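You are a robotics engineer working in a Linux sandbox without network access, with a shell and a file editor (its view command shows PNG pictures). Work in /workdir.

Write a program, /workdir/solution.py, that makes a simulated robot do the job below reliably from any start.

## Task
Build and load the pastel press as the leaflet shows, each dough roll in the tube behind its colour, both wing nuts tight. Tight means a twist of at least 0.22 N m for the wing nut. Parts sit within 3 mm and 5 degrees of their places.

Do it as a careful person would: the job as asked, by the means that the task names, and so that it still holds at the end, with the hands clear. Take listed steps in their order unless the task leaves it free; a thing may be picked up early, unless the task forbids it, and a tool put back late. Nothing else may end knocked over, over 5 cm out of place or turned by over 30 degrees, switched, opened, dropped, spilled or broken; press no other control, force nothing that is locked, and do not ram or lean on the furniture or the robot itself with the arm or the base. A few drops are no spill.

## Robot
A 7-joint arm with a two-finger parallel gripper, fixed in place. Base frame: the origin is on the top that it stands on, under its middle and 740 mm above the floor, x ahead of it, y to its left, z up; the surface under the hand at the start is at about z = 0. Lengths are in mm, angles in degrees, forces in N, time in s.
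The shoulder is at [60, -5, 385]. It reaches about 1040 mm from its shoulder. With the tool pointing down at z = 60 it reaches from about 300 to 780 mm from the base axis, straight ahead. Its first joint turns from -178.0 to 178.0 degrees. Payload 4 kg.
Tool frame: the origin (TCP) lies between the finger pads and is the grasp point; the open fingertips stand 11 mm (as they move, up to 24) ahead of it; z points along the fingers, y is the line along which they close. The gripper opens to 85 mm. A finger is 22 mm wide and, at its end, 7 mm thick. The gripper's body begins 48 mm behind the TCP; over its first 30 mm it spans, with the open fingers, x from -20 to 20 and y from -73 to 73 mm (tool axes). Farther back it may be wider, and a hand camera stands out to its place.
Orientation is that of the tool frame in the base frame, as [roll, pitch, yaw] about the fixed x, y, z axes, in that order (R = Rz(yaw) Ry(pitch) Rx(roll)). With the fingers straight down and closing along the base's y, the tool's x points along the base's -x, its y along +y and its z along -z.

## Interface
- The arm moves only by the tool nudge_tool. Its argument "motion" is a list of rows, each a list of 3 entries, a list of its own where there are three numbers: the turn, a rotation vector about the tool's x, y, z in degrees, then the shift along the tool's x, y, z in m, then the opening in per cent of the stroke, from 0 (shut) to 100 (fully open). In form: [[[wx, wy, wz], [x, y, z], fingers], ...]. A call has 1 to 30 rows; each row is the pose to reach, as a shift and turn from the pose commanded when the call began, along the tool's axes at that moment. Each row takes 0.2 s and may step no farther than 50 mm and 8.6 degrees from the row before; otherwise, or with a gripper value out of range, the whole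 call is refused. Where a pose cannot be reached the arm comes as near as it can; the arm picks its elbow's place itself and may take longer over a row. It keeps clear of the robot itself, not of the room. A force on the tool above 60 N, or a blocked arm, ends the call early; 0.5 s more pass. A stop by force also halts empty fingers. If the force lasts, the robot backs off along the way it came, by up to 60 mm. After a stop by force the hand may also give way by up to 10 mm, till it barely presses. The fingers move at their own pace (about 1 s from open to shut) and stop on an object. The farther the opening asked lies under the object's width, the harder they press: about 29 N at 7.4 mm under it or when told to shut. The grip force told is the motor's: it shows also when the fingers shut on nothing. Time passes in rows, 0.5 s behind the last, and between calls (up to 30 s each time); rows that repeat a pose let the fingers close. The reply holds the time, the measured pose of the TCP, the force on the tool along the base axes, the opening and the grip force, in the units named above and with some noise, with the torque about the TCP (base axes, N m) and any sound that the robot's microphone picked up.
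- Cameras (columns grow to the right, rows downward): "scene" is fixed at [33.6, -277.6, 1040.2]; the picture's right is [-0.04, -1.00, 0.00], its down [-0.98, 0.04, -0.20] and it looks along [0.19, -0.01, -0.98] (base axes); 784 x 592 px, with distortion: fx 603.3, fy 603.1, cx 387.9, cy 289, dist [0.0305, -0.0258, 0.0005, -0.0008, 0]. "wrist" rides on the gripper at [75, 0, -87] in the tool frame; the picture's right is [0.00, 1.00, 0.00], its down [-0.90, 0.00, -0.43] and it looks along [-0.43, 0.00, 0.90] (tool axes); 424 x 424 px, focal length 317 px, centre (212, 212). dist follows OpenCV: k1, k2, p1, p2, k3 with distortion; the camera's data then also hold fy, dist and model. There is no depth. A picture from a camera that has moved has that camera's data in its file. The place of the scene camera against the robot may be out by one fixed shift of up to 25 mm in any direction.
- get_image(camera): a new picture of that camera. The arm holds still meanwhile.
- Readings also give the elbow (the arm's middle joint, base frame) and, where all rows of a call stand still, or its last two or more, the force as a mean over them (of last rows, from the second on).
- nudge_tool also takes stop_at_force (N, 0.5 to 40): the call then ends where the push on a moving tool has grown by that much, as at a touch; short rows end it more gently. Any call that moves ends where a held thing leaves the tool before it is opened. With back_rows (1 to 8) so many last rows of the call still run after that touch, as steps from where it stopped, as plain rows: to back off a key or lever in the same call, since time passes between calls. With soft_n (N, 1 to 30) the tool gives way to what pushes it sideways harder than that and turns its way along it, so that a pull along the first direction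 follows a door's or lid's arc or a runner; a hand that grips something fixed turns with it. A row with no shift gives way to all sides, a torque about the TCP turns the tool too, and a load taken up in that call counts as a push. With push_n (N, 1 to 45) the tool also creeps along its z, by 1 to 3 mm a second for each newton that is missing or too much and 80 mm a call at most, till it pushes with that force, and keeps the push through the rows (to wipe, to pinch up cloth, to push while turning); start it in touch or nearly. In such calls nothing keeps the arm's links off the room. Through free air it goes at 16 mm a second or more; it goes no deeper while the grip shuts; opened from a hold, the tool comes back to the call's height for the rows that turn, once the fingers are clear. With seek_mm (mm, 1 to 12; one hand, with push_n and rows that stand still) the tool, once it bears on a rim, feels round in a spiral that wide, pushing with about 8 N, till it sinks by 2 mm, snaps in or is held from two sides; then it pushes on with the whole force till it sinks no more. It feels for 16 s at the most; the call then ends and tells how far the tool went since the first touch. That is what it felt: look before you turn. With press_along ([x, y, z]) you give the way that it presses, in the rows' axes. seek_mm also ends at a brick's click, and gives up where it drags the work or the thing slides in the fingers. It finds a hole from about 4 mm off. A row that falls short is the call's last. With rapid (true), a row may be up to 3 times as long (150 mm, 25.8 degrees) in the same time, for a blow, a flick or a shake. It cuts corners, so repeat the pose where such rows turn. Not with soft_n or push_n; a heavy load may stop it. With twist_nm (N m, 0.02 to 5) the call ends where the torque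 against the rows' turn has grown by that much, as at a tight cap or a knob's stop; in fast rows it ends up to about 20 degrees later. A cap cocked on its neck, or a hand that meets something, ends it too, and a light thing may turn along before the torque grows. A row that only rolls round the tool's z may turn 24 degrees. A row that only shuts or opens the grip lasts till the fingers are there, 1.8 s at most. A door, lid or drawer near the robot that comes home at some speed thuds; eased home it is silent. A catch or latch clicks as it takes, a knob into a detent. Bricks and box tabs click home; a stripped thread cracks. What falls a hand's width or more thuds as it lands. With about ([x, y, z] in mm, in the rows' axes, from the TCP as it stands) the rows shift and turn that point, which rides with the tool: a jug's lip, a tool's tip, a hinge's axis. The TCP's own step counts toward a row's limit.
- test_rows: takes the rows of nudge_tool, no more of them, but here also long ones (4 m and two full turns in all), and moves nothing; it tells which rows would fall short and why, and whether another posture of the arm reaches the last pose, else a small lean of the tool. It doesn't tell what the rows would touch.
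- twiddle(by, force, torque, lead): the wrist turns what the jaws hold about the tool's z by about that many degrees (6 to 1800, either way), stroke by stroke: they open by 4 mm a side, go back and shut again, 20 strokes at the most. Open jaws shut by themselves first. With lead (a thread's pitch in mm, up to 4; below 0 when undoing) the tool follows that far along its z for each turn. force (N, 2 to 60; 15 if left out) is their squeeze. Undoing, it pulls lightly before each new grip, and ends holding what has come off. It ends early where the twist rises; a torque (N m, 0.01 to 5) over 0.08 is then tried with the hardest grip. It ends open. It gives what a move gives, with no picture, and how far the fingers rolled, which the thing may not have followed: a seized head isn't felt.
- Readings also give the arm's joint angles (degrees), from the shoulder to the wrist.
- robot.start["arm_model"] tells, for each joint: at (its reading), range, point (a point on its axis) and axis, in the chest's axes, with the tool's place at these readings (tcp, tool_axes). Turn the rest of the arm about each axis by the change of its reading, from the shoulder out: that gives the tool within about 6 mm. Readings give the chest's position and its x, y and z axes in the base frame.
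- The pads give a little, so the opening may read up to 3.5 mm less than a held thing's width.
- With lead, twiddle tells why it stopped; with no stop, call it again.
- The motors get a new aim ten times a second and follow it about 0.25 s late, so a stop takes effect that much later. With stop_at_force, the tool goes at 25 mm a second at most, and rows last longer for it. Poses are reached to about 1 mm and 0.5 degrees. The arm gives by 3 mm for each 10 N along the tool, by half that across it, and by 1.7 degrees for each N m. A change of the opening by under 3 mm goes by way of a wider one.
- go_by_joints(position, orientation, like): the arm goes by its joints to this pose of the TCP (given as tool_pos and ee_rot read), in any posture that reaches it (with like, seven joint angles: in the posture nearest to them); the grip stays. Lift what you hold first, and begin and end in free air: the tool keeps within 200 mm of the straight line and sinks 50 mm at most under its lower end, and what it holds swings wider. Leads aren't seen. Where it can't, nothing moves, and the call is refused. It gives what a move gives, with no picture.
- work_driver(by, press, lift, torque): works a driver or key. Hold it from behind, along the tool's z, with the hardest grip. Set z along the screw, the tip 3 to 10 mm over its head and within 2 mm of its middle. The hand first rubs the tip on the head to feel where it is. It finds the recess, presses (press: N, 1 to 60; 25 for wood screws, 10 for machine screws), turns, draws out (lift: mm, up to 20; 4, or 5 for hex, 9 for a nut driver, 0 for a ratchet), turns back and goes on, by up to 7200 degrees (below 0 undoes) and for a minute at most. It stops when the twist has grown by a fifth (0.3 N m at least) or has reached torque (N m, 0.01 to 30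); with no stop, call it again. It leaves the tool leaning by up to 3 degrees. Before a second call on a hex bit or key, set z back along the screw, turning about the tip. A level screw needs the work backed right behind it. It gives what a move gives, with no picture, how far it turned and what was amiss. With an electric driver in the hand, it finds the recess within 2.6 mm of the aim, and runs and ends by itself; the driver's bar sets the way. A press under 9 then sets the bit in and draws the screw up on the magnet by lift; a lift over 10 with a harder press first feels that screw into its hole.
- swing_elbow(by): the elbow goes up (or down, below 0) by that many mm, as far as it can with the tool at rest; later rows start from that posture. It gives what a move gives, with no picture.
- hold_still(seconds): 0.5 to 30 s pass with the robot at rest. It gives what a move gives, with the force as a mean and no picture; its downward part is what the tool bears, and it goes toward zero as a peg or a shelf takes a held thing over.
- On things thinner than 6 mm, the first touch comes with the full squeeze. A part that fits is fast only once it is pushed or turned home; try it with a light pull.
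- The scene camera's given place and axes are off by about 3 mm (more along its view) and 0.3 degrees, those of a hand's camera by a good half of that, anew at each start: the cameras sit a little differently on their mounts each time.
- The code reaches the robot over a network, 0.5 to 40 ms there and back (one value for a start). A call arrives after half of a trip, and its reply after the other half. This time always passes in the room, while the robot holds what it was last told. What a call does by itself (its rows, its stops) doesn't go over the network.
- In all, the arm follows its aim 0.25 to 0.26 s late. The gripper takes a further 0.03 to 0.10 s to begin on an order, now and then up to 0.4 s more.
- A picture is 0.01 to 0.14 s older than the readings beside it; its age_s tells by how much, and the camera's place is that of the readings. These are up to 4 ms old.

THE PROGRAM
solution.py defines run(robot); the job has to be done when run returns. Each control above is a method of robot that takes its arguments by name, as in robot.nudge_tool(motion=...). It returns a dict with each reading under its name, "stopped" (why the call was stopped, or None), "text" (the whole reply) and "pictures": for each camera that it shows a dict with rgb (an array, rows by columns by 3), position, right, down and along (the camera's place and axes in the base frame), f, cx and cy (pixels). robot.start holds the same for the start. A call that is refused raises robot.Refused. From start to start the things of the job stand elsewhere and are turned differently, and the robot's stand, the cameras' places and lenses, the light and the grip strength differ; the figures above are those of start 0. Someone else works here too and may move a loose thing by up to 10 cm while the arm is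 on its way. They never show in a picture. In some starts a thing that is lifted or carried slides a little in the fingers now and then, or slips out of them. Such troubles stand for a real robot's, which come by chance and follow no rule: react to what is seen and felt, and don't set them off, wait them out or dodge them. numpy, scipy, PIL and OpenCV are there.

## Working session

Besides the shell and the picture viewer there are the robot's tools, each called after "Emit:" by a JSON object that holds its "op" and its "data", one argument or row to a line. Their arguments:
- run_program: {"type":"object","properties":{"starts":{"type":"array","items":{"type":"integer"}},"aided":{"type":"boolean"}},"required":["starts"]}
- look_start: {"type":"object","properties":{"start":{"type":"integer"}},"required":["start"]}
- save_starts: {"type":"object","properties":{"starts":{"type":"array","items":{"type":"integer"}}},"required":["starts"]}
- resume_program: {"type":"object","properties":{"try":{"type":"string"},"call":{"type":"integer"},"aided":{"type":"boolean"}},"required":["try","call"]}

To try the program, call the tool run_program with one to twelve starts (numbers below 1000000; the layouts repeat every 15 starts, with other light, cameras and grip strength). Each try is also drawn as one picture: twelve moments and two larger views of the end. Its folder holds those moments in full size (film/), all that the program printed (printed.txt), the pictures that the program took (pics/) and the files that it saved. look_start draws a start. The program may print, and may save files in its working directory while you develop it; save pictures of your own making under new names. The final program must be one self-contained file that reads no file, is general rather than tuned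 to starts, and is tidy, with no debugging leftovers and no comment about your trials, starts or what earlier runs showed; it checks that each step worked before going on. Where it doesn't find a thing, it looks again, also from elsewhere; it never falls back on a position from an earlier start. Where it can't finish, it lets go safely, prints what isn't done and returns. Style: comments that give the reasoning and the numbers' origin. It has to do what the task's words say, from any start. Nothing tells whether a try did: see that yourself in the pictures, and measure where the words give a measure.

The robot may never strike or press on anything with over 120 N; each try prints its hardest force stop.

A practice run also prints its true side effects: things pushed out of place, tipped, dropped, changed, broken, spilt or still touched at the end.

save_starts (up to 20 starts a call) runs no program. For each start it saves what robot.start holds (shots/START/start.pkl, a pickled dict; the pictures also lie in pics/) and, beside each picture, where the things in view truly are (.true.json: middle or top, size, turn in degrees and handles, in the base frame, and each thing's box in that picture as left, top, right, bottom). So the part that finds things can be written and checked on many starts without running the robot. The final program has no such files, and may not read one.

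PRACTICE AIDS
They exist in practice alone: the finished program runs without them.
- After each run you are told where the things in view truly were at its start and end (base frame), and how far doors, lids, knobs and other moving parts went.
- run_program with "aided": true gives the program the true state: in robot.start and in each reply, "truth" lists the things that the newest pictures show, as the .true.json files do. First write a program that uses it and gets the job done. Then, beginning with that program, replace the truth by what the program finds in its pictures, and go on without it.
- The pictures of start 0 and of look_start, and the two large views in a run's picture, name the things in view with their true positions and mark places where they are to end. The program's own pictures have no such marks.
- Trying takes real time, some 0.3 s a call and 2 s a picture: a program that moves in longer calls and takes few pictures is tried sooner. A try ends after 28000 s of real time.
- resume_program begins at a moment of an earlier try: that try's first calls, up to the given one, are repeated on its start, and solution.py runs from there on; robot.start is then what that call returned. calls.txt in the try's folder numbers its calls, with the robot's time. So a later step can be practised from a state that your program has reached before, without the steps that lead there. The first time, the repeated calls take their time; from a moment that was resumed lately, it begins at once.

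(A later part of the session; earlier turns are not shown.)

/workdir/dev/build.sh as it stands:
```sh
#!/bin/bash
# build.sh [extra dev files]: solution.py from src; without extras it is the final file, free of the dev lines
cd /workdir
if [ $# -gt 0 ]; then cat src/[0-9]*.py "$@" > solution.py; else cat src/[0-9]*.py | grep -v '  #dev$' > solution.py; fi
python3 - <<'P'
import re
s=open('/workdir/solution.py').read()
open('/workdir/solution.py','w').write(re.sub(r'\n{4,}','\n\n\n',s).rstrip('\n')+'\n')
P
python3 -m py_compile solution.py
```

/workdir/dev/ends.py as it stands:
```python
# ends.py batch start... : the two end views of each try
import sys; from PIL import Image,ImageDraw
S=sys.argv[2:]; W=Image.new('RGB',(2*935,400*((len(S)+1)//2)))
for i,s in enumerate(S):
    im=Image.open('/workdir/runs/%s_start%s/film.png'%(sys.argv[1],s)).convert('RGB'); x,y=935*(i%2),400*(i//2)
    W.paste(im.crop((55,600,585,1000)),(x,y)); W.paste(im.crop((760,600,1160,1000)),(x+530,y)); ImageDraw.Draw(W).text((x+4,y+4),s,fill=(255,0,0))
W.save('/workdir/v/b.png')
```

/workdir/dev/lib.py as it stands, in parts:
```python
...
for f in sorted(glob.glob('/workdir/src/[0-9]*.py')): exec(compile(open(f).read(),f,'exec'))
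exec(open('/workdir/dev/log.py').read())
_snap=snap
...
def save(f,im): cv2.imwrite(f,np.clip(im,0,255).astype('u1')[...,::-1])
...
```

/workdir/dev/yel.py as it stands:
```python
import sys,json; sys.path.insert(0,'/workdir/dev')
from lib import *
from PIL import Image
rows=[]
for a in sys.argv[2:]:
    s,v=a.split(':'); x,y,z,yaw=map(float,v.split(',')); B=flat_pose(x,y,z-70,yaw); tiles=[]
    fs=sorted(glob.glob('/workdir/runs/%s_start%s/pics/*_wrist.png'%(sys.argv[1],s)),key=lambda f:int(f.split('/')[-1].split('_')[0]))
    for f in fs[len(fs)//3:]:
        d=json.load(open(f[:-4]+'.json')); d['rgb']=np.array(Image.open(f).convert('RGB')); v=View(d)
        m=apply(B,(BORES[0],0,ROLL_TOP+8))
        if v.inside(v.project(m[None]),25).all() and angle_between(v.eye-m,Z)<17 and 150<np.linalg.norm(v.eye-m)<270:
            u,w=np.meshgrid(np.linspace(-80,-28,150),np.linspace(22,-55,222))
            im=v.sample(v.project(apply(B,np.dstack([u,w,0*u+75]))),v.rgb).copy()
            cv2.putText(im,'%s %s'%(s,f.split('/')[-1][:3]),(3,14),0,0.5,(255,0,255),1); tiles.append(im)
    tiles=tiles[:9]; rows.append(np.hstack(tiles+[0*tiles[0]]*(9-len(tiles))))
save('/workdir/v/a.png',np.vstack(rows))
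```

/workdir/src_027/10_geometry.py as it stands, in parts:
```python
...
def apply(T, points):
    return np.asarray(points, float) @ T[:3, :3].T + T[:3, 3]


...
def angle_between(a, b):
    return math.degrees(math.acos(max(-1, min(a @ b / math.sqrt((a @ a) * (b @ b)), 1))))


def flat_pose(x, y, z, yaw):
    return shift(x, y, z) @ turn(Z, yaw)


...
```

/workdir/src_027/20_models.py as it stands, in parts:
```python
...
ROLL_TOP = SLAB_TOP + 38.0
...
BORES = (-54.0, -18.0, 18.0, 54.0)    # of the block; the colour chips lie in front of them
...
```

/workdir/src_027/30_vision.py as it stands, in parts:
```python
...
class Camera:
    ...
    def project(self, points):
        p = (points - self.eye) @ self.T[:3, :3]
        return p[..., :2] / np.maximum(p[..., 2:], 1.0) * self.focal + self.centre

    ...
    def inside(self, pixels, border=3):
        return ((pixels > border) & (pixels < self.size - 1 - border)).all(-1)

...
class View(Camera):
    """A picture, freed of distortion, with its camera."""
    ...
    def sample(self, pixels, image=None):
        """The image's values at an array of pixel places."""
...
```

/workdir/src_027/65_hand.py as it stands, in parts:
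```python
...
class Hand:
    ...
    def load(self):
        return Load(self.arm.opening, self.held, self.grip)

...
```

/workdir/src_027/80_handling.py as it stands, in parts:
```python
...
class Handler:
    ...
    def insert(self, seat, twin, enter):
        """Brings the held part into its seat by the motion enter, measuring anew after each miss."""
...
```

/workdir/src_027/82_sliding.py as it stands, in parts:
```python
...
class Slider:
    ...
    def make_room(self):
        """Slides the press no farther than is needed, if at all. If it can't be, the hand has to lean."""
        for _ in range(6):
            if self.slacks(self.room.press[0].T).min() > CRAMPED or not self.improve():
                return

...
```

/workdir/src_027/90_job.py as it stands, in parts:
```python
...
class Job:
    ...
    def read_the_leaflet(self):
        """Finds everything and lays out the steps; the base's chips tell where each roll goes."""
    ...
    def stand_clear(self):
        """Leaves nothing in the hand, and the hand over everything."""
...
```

```bash
cd /workdir; cat > dev/t8.py <<'P'

# ---- development only: the base is dragged well over 5 cm ----
def _run(robot):
    global ROOMY,CRAMPED
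    ROOMY,CRAMPED=32,22
    job=Job(robot); job.read_the_leaflet(); job.slider.make_room(); job.stand_clear()
P
dev/build.sh dev/log.py dev/t8.py
```

```text
(no output)
```

Emit:
{"op": "run_program", "data": {
  "starts": [132,120],
  "aided": true
}}

```text
start 132: the program ran to its end; ended at 241 s after 85 calls; force stops 0; side effects: none; picture: runs/028_start132/film.png
truly, at the start (base frame, mm): pastel press base middle [288.0, 103.0, 75.0], turned 59.0 degrees; plaster slab middle [-5.0, 397.0, 13.0], turned 176.0 degrees; mould block middle [45.0, 262.0, 19.0], turned 0.0 degrees; pressure bar middle [50.0, 332.0, 16.0], turned 0.0 degrees; mould tube middle [477.0, 300.0, 36.0], turned 0.0 degrees; yellow dough roll middle [581.0, 184.0, 27.0], turned 0.0 degrees; ram middle [442.0, 198.0, 28.0], turned 31.0 degrees; mould tube middle [529.0, 300.0, 36.0], turned 0.0 degrees; blue dough roll middle [477.0, 184.0, 27.0], turned 0.0 degrees; ram middle [644.0, 438.0, 20.0], turned 105.0 degrees; mould tube middle [581.0, 300.0, 36.0], turned 0.0 degrees; brown dough roll middle [633.0, 184.0, 27.0], turned 0.0 degrees; ram middle [676.0, 280.0, 28.0], turned -99.0 degrees; mould tube middle [633.0, 300.0, 36.0], turned 0.0 degrees; white dough roll middle [529.0, 184.0, 27.0], turned 0.0 degrees; ram middle [505.0, 346.0, 28.0], turned 86.0 degrees
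truly, at the end (base frame, mm): pastel press base middle [344.0, 148.0, 76.0], turned 97.0 degrees; plaster slab middle [-5.0, 397.0, 13.0], turned 176.0 degrees; mould block middle [45.0, 262.0, 19.0], turned 0.0 degrees; pressure bar middle [50.0, 332.0, 16.0], turned 0.0 degrees; mould tube middle [477.0, 300.0, 36.0], turned 0.0 degrees; yellow dough roll middle [581.0, 184.0, 27.0], turned 0.0 degrees; ram middle [442.0, 198.0, 28.0], turned 31.0 degrees; mould tube middle [529.0, 300.0, 36.0], turned 0.0 degrees; blue dough roll middle [477.0, 184.0, 27.0], turned 0.0 degrees; ram middle [644.0, 438.0, 20.0], turned 105.0 degrees; mould tube middle [581.0, 300.0, 36.0], turned 0.0 degrees; brown dough roll middle [633.0, 184.0, 27.0], turned 0.0 degrees; ram middle [676.0, 280.0, 28.0], turned -99.0 degrees; mould tube middle [633.0, 300.0, 36.0], turned 0.0 degrees; white dough roll middle [529.0, 184.0, 27.0], turned 0.0 degrees; ram middle [505.0, 346.0, 28.0], turned 86.0 degrees

start 120: the program ran to its end; ended at 235 s after 85 calls; force stops 0; side effects: none; picture: runs/028_start120/film.png
truly, at the start (base frame, mm): pastel press base middle [150.0, -217.0, 76.0], turned -156.0 degrees; plaster slab middle [182.0, 0.0, 16.0], turned -90.0 degrees; mould block middle [262.0, 5.0, 19.0], turned -90.0 degrees; pressure bar middle [332.0, 0.0, 16.0], turned -90.0 degrees; mould tube middle [300.0, -427.0, 36.0], turned -90.0 degrees; yellow dough roll middle [184.0, -531.0, 27.0], turned -90.0 degrees; ram middle [-5.0, -313.0, 20.0], turned 93.0 degrees; mould tube middle [300.0, -479.0, 36.0], turned -90.0 degrees; blue dough roll middle [184.0, -427.0, 27.0], turned -90.0 degrees; ram middle [112.0, -503.0, 20.0], turned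 -40.0 degrees; mould tube middle [300.0, -531.0, 36.0], turned -90.0 degrees; brown dough roll middle [184.0, -583.0, 27.0], turned -90.0 degrees; ram middle [412.0, -504.0, 20.0], turned -103.0 degrees; mould tube middle [300.0, -583.0, 36.0], turned -90.0 degrees; white dough roll middle [184.0, -479.0, 27.0], turned -90.0 degrees; ram middle [267.0, -661.0, 20.0], turned -126.0 degrees
truly, at the end (base frame, mm): pastel press base middle [122.0, -298.0, 76.0], turned -137.0 degrees; plaster slab middle [182.0, 0.0, 16.0], turned -90.0 degrees; mould block middle [262.0, 5.0, 19.0], turned -90.0 degrees; pressure bar middle [332.0, 0.0, 16.0], turned -90.0 degrees; mould tube middle [300.0, -427.0, 36.0], turned -90.0 degrees; yellow dough roll middle [184.0, -531.0, 27.0], turned -90.0 degrees; mould tube middle [300.0, -479.0, 36.0], turned -90.0 degrees; blue dough roll middle [184.0, -427.0, 27.0], turned -90.0 degrees; ram middle [112.0, -503.0, 20.0], turned -40.0 degrees; mould tube middle [300.0, -531.0, 36.0], turned -90.0 degrees; brown dough roll middle [184.0, -583.0, 27.0], turned -90.0 degrees; ram middle [412.0, -504.0, 20.0], turned -103.0 degrees; mould tube middle [300.0, -583.0, 36.0], turned -90.0 degrees; white dough roll middle [184.0, -479.0, 27.0], turned -90.0 degrees; ram middle [267.0, -661.0, 20.0], turned -126.0 degrees; wing nut middle [327.0, -200.0, 20.0], turned -110.0 degrees
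ine 2527, in make_room
    if self.slacks(self.room.press[0].T).min() > CRAMPED or not self.improve():
                                                                ~~~~~~~~~~~~^^
  File "solution.py", line 2514, in improve
    self.drag(stud, move, tool)
    ~~~~~~~~~^^^^^^^^^^^^^^^^^^
  File "solution.py", line 2505, in drag
    hand.go(arm.T @ shift(0, 0, -HOVER))
    ~~~~~~~^^^^^^^^^^^^^^^^^^^^^^^^^^^^^
  File "solution.py", line 1516, in go
    raise Trouble(f"the arm was {self.arm.stopped}" if self.arm.stopped else "the arm can't get there")
<run_path>.Trouble: the arm can't get there
```

```bash
cd /workdir; dev/build.sh; cmp solution.py old/solution_027.py && echo "identical to the file of the last unaided batch"
```

```text
identical to the file of the last unaided batch
```

Emit:
{"op": "run_program", "data": {
  "starts": [121,123,125,126,127]
}}

```text
start 121: the program ran to its end; ended at 1152 s after 599 calls; force stops 0; side effects: none; picture: runs/029_start121/film.png
truly, at the start (base frame, mm): pastel press base middle [401.0, -94.0, 78.0], turned -45.0 degrees; plaster slab middle [222.0, -58.0, 14.0], turned -138.0 degrees; mould block middle [252.0, 118.0, 19.0], turned -45.0 degrees; pressure bar middle [332.0, 134.0, 16.0], turned 128.0 degrees; mould tube middle [585.0, -161.0, 36.0], turned -45.0 degrees; yellow dough roll middle [576.0, -316.0, 27.0], turned -45.0 degrees; ram middle [347.0, -300.0, 20.0], turned -70.0 degrees; mould tube middle [622.0, -197.0, 36.0], turned -45.0 degrees; blue dough roll middle [503.0, -243.0, 27.0], turned -45.0 degrees; ram middle [523.0, -383.0, 20.0], turned -57.0 degrees; mould tube middle [658.0, -234.0, 36.0], turned -45.0 degrees; brown dough roll middle [613.0, -353.0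, 27.0], turned -45.0 degrees; ram middle [295.0, -175.0, 20.0], turned -168.0 degrees; mould tube middle [695.0, -271.0, 36.0], turned -45.0 degrees; white dough roll middle [540.0, -279.0, 27.0], turned -45.0 degrees; ram middle [513.0, -173.0, 28.0], turned 31.0 degrees
truly, at the end (base frame, mm): pastel press base middle [401.0, -94.0, 78.0], turned -45.0 degrees; plaster slab middle [401.0, -94.0, 34.0], turned 135.0 degrees; mould block middle [402.0, -94.0, 53.0], turned -45.0 degrees; pressure bar middle [402.0, -95.0, 128.0], turned -45.0 degrees; mould tube middle [363.0, -57.0, 69.0], turned 105.0 degrees; mould tube middle [389.0, -82.0, 69.0], turned 1.0 degrees; mould tube middle [414.0, -107.0, 69.0], turned 30.0 degrees; mould tube middle [439.0, -132.0, 69.0], turned 30.0 degrees; wing nut middle [336.0, -29.0, 148.0], turned 165.0 degrees; wing nut middle [466.0, -159.0, 147.0], turned -154.0 degrees; press board middle [433.0, -62.0, 9.0], turned -45.0 degrees; press leaflet middle [582.0, 140.0, 133.0], turned -40.0 degrees
The wing nuts took twists of 0.39 and 0.42 N m.
The press is built and loaded, both wing nuts tight.

start 123: the program ran to its end; ended at 1134 s after 580 calls; force stops 0; side effects: none; picture: runs/029_start123/film.png
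truly, at the start (base frame, mm): pastel press base middle [512.0, 49.0, 70.0], turned -16.0 degrees; plaster slab middle [277.0, 125.0, 14.0], turned -120.0 degrees; mould block middle [95.0, 262.0, 19.0], turned 0.0 degrees; pressure bar middle [100.0, 332.0, 16.0], turned 0.0 degrees; mould tube middle [527.0, 300.0, 36.0], turned 0.0 degrees; yellow dough roll middle [631.0, 184.0, 27.0], turned 0.0 degrees; ram middle [696.0, 50.0, 20.0], turned 88.0 degrees; mould tube middle [579.0, 300.0, 36.0], turned 0.0 degrees; blue dough roll middle [527.0, 184.0, 27.0], turned 0.0 degrees; ram middle [600.0, 362.0, 28.0], turned 136.0 degrees; mould tube middle [631.0, 300.0, 36.0], turned 0.0 degrees; brown dough roll middle [683.0, 184.0, 27.0], turned 0.0 degrees; ram middle [453.0, 229.0, 28.0], turned -156.0 degrees; mould tube middle [683.0, 300.0, 36.0], turned 0.0 degrees; white dough roll middle [579.0, 184.0, 27.0], turned 0.0 degrees; ram middle [750.0, 288.0, 20.0], turned -2.0 degrees
truly, at the end (base frame, mm): pastel press base middle [512.0, 49.0, 70.0], turned -16.0 degrees; plaster slab middle [512.0, 49.0, 26.0], turned -16.0 degrees; mould block middle [512.0, 50.0, 45.0], turned -16.0 degrees; pressure bar middle [513.0, 49.0, 120.0], turned -16.0 degrees; mould tube middle [460.0, 66.0, 61.0], turned 149.0 degrees; mould tube middle [495.0, 55.0, 61.0], turned -1.0 degrees; mould tube middle [529.0, 45.0, 61.0], turned -31.0 degrees; mould tube middle [564.0, 35.0, 61.0], turned 59.0 degrees; wing nut middle [600.0, 23.0, 139.0], turned -39.0 degrees; wing nut middle [424.0, 75.0, 140.0], turned 176.0 degrees; press board middle [350.0, 262.0, 9.0], turned 0.0 degrees
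The wing nuts took twists of 0.38 and 0.43 N m.
The press is built and loaded, both wing nuts tight.

start 125: the program ran to its end; ended at 1406 s after 723 calls; force stops 0; side effects: none; picture: runs/029_start125/film.png
truly, at the start (base frame, mm): pastel press base middle [331.0, -204.0, 74.0], turned -14.0 degrees; plaster slab middle [199.0, 58.0, 16.0], turned -45.0 degrees; mould block middle [252.0, 118.0, 19.0], turned -45.0 degrees; pressure bar middle [303.0, 197.0, 16.0], turned -29.0 degrees; mould tube middle [585.0, -161.0, 36.0], turned -45.0 degrees; yellow dough roll middle [576.0, -316.0, 27.0], turned -45.0 degrees; ram middle [526.0, -444.0, 20.0], turned -52.0 degrees; mould tube middle [622.0, -197.0, 36.0], turned -45.0 degrees; blue dough roll middle [503.0, -243.0, 27.0], turned -45.0 degrees; ram middle [564.0, -400.0, 20.0], turned -139.0 degrees; mould tube middle [658.0, -234.0, 36.0], turned -45.0 degrees; brown dough roll middle [613.0, -353.0, 27.0], turned -45.0 degrees; ram middle [651.0, -129.0, 28.0], turned -46.0 degrees; mould tube middle [695.0, -271.0, 36.0], turned -45.0 degrees; white dough roll middle [540.0, -279.0, 27.0], turned -45.0 degrees; ram middle [773.0, -155.0, 20.0], turned -99.0 degrees
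truly, at the end (base frame, mm): pastel press base middle [330.0, -204.0, 74.0], turned -14.0 degrees; plaster slab middle [332.0, -204.0, 30.0], turned -14.0 degrees; mould block middle [331.0, -204.0, 49.0], turned -14.0 degrees; pressure bar middle [328.0, -204.0, 124.0], turned -14.0 degrees; mould tube middle [313.0, -199.0, 65.0], turned -16.0 degrees; mould tube middle [278.0, -190.0, 64.0], turned -164.0 degrees; mould tube middle [349.0, -208.0, 66.0], turned -29.0 degrees; mould tube middle [384.0, -216.0, 68.0], turned 1.0 degrees; wing nut middle [417.0, -228.0, 146.0], turned 97.0 degrees; wing nut middle [239.0, -182.0, 141.0], turned 113.0 degrees; press board middle [433.0, -62.0, 9.0], turned -45.0 degrees
Mishap: the ram isn't where it was.
The wing nuts took twists of 0.40 and 0.42 N m.
The press is built and loaded, both wing nuts tight.

start 126: the program ran to its end; ended at 1262 s after 654 calls; force stops 0; side effects: none; picture: runs/029_start126/film.png
truly, at the start (base frame, mm): pastel press base middle [354.0, 154.0, 76.0], turned -77.0 degrees; plaster slab middle [197.0, 134.0, 15.0], turned -91.0 degrees; mould block middle [95.0, 262.0, 19.0], turned 0.0 degrees; pressure bar middle [100.0, 332.0, 16.0], turned 0.0 degrees; mould tube middle [527.0, 300.0, 36.0], turned 0.0 degrees; yellow dough roll middle [631.0, 184.0, 27.0], turned 0.0 degrees; ram middle [236.0, 356.0, 28.0], turned 81.0 degrees; mould tube middle [579.0, 300.0, 36.0], turned 0.0 degrees; blue dough roll middle [527.0, 184.0, 27.0], turned 0.0 degrees; ram middle [628.0, 127.0, 20.0], turned 33.0 degrees; mould tube middle [631.0, 300.0, 36.0], turned 0.0 degrees; brown dough roll middle [683.0, 184.0, 27.0], turned 0.0 degrees; ram middle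 [555.0, 124.0, 10.0], turned 8.0 degrees; mould tube middle [683.0, 300.0, 36.0], turned 0.0 degrees; white dough roll middle [579.0, 184.0, 27.0], turned 0.0 degrees; ram middle [722.0, 346.0, 28.0], turned -111.0 degrees
truly, at the end (base frame, mm): pastel press base middle [354.0, 152.0, 76.0], turned -78.0 degrees; plaster slab middle [354.0, 153.0, 32.0], turned -78.0 degrees; mould block middle [355.0, 153.0, 51.0], turned 102.0 degrees; pressure bar middle [354.0, 150.0, 126.0], turned 101.0 degrees; mould tube middle [350.0, 170.0, 68.0], turned -34.0 degrees; mould tube middle [358.0, 135.0, 67.0], turned -49.0 degrees; mould tube middle [343.0, 206.0, 69.0], turned 42.0 degrees; mould tube middle [366.0, 100.0, 66.0], turned 72.0 degrees; wing nut middle [335.0, 241.0, 148.0], turned 18.0 degrees; wing nut middle [372.0, 61.0, 143.0], turned -114.0 degrees; press board middle [350.0, 262.0, 9.0], turned 0.0 degrees; press leaflet middle [314.0, 527.0, 133.0], turned -7.0 degrees
The wing nuts took twists of 0.39 and 0.42 N m.
The press is built and loaded, both wing nuts tight.

start 127: the program ran to its end; ended at 1203 s after 609 calls; force stops 0; side effects: none; picture: runs/029_start127/film.png
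truly, at the start (base frame, mm): pastel press base middle [350.0, 217.0, 78.0], turned 0.0 degrees; plaster slab middle [312.0, 73.0, 8.0], turned -19.0 degrees; mould block middle [95.0, 262.0, 19.0], turned 0.0 degrees; pressure bar middle [100.0, 332.0, 16.0], turned 0.0 degrees; mould tube middle [527.0, 300.0, 36.0], turned 0.0 degrees; yellow dough roll middle [631.0, 184.0, 27.0], turned 0.0 degrees; ram middle [593.0, 443.0, 20.0], turned -24.0 degrees; mould tube middle [579.0, 300.0, 36.0], turned 0.0 degrees; blue dough roll middle [527.0, 184.0, 27.0], turned 0.0 degrees; ram middle [552.0, 391.0, 20.0], turned 67.0 degrees; mould tube middle [631.0, 300.0, 36.0], turned 0.0 degrees; brown dough roll middle [683.0, 184.0, 27.0], turned 0.0 degrees; ram middle [666.0, 113.0, 10.0], turned -2.0 degrees; mould tube middle [683.0, 300.0, 36.0], turned 0.0 degrees; white dough roll middle [579.0, 184.0, 27.0], turned 0.0 degrees; ram middle [786.0, 143.0, 20.0], turned -23.0 degrees
truly, at the end (base frame, mm): pastel press base middle [350.0, 217.0, 78.0], turned 0.0 degrees; plaster slab middle [350.0, 218.0, 34.0], turned 180.0 degrees; mould block middle [349.0, 218.0, 53.0], turned 180.0 degrees; pressure bar middle [350.0, 218.0, 128.0], turned 0.0 degrees; mould tube middle [295.0, 218.0, 69.0], turned -1.0 degrees; mould tube middle [332.0, 218.0, 69.0], turned 15.0 degrees; mould tube middle [367.0, 219.0, 69.0], turned -15.0 degrees; mould tube middle [404.0, 219.0, 69.0], turned 0.0 degrees; wing nut middle [258.0, 217.0, 148.0], turned -161.0 degrees; wing nut middle [442.0, 217.0, 147.0], turned -88.0 degrees; press board middle [350.0, 262.0, 9.0], turned 0.0 degrees; press leaflet middle [296.0, 522.0, 133.0], turned -2.0 degrees
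The wing nuts took twists of 0.39 and 0.60 N m.
The press is built and loaded, both wing nuts tight.
```

```bash
cd /workdir; python3 dev/ver.py 029 121:401,-94,78,-45 123:512,49,70,-16 125:330,-204,74,-14 126:354,152,76,-78 127:350,217,78,0; python3 dev/ends.py 029 121 123 125 126 127 127; cmp solution.py old/solution_027.py && echo same
```

```text
same
```

View /workdir/v/a.png

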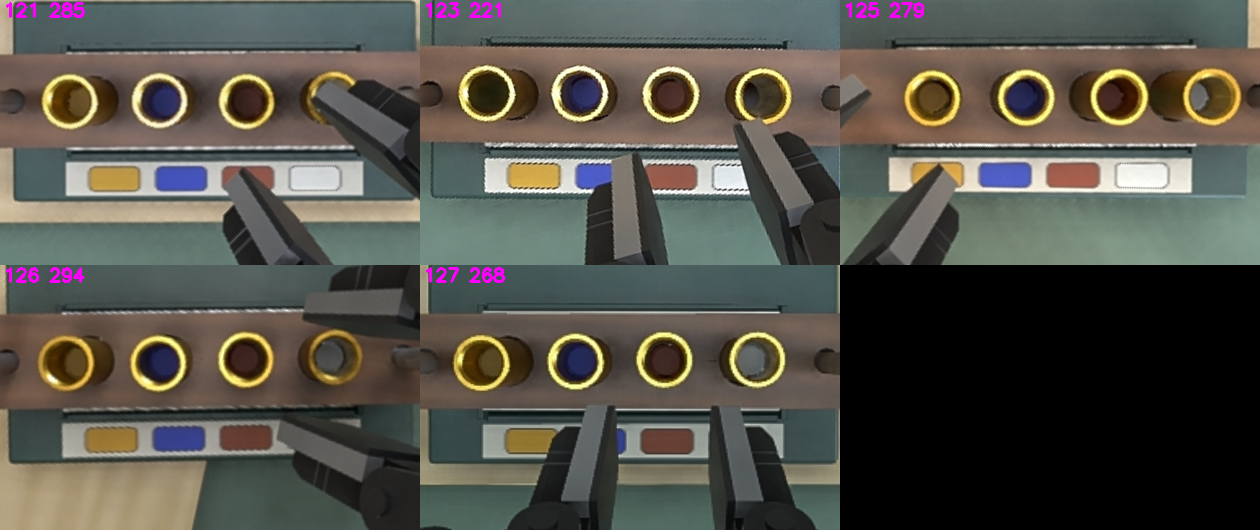

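View /workdir/v/b.png

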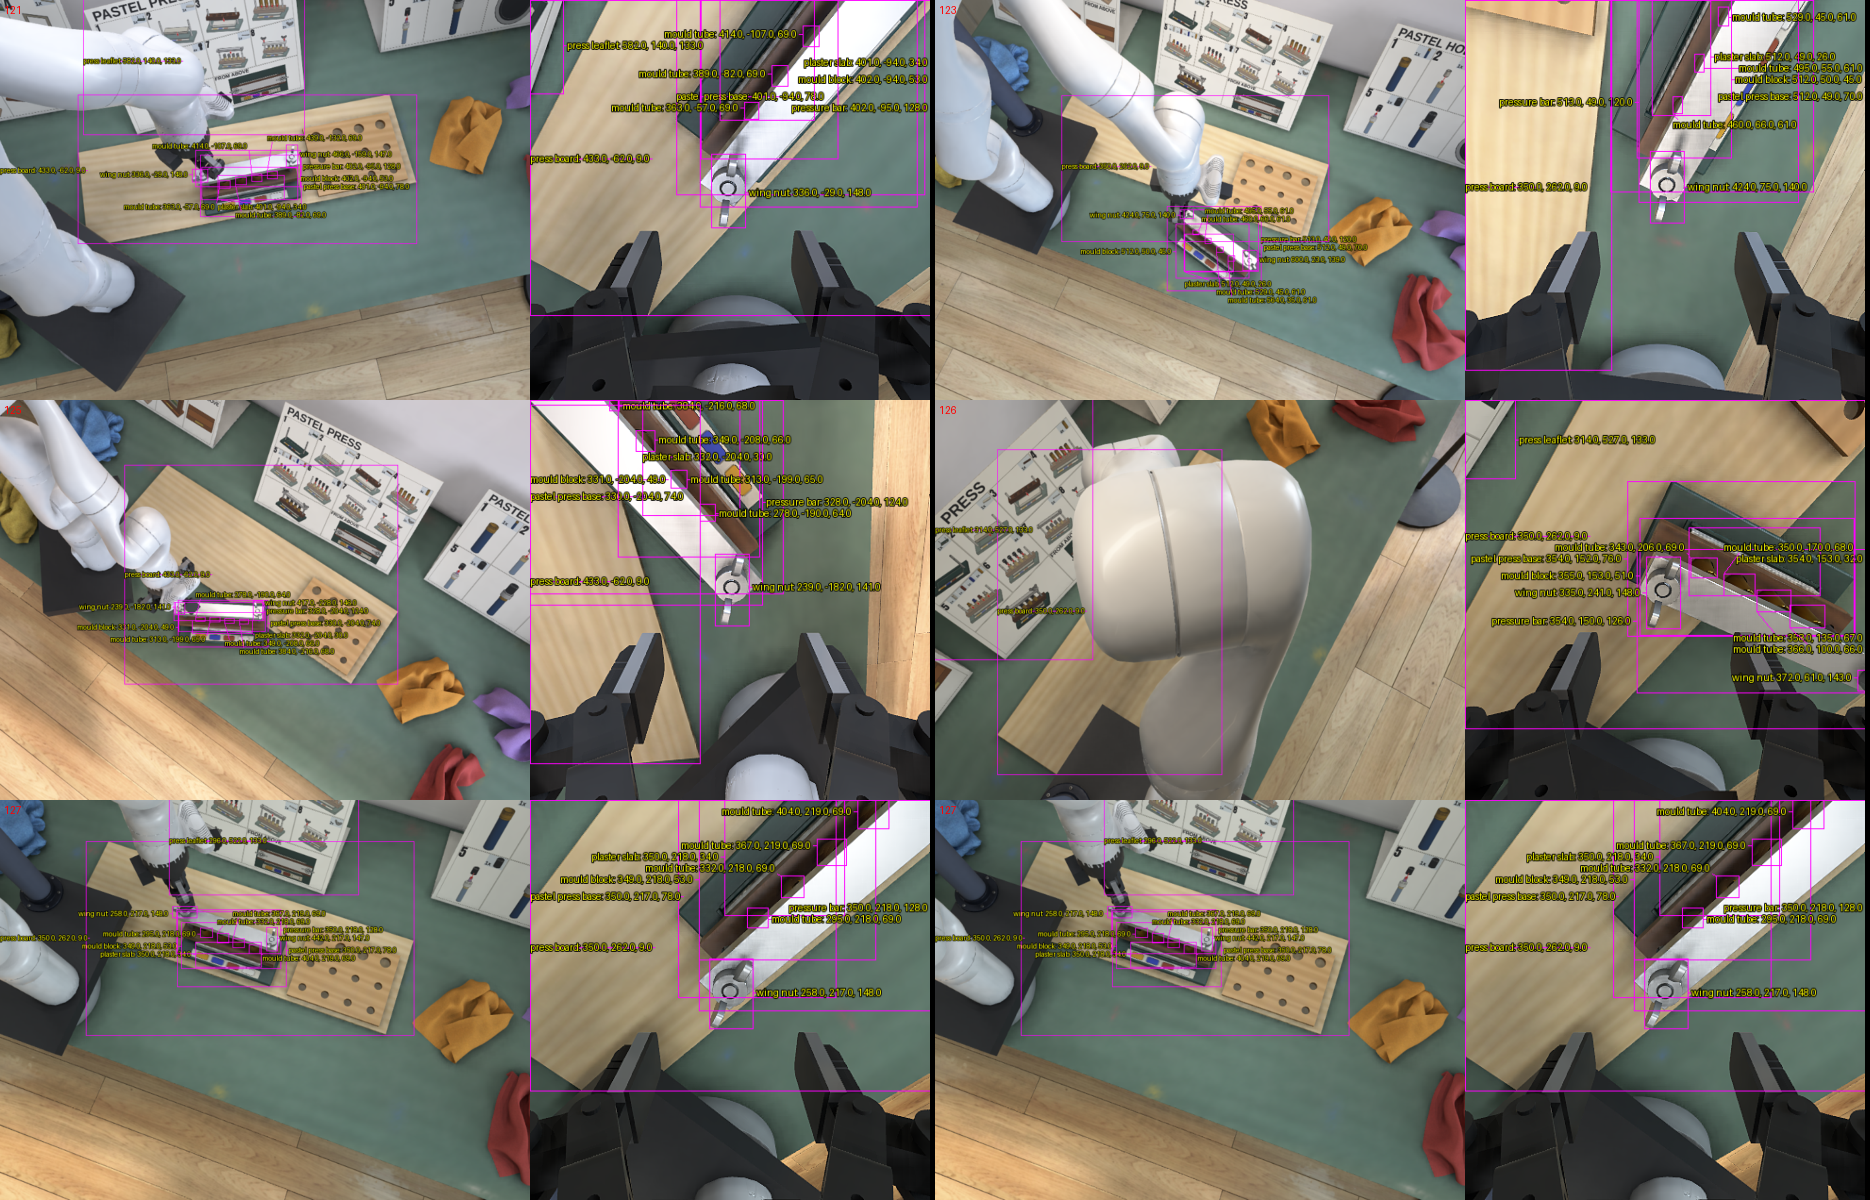

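```bash
cd /workdir; python3 - <<'P'
import sys,json; sys.path.insert(0,'/workdir/dev')
from lib import *
from PIL import Image
rows=[]
for b,s,(x,y,z,yaw),k in (('029',123,(512,49,70,-16),0),('029',123,(512,49,70,-16),3),('029',121,(401,-94,78,-45),3),('027',122,(401,-94,78,-45),3)):
    B=flat_pose(x,y,z-70,yaw); tiles=[]
    fs=sorted(glob.glob('/workdir/runs/%s_start%s/pics/*_wrist.png'%(b,s)),key=lambda f:int(f.split('/')[-1].split('_')[0]))
    for f in fs[len(fs)//3:]:
        d=json.load(open(f[:-4]+'.json')); d['rgb']=np.array(Image.open(f).convert('RGB')); v=View(d)
        m=apply(B,(BORES[k],0,ROLL_TOP+8))
        if v.inside(v.project(m[None]),25).all() and angle_between(v.eye-m,Z)<21.5 and 150<np.linalg.norm(v.eye-m)<270:
            u,w=np.meshgrid(np.linspace(-26,26,150)+BORES[k],np.linspace(22,-55,222))
            im=v.sample(v.project(apply(B,np.dstack([u,w,0*u+75]))),v.rgb).copy()
            cv2.putText(im,'%s %s'%(s,f.split('/')[-1][:3]),(3,14),0,0.5,(255,0,255),1); tiles.append(im)
    tiles=tiles[:6]; rows.append(np.hstack(tiles+[0*tiles[0]]*(6-len(tiles))))
save('/workdir/v/a.png',np.vstack(rows))
P
```

```text
(no output)
```

View /workdir/v/a.png

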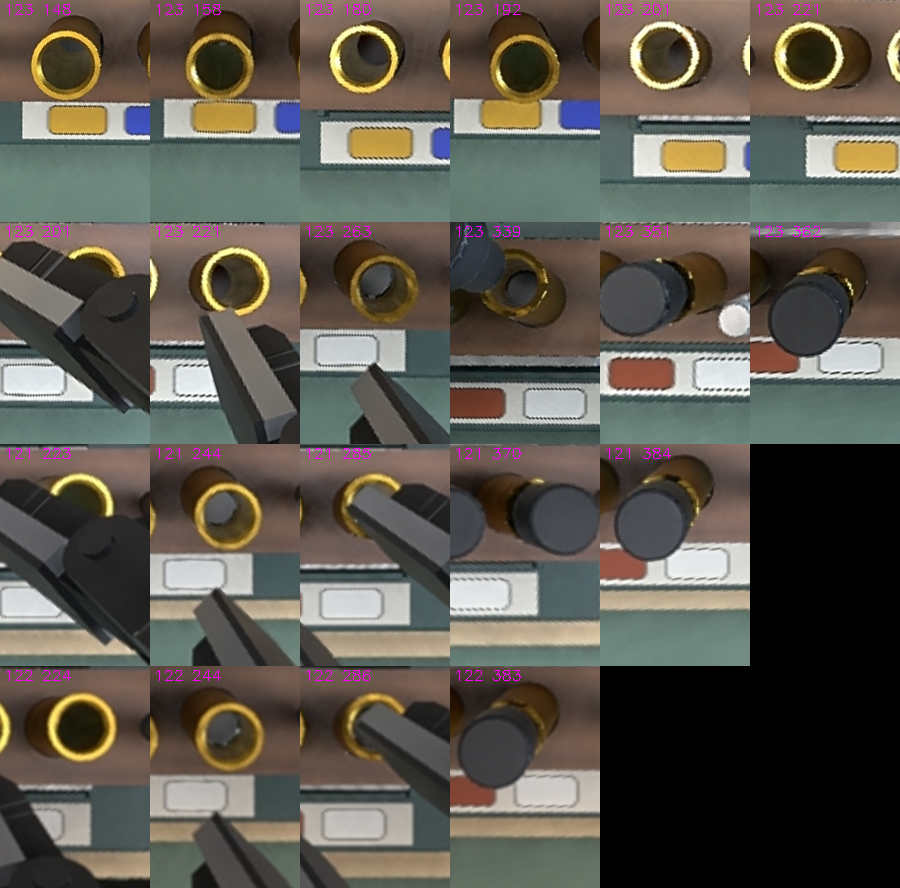

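```bash
cd /workdir; python3 dev/yel.py 029 123:512,49,70,-16; cmp solution.py old/solution_027.py && echo final
```

```text
final
```

View /workdir/v/a.png

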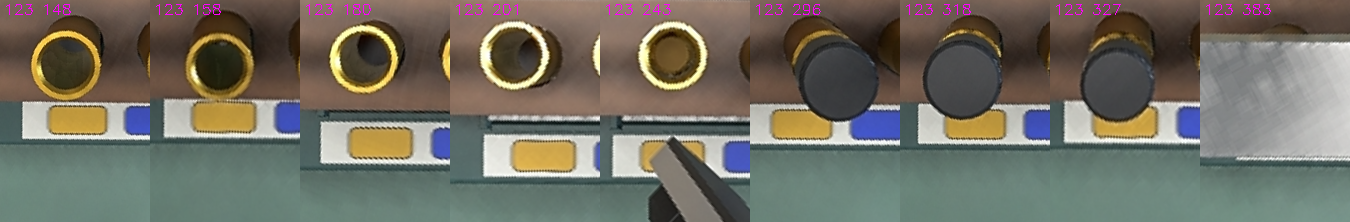

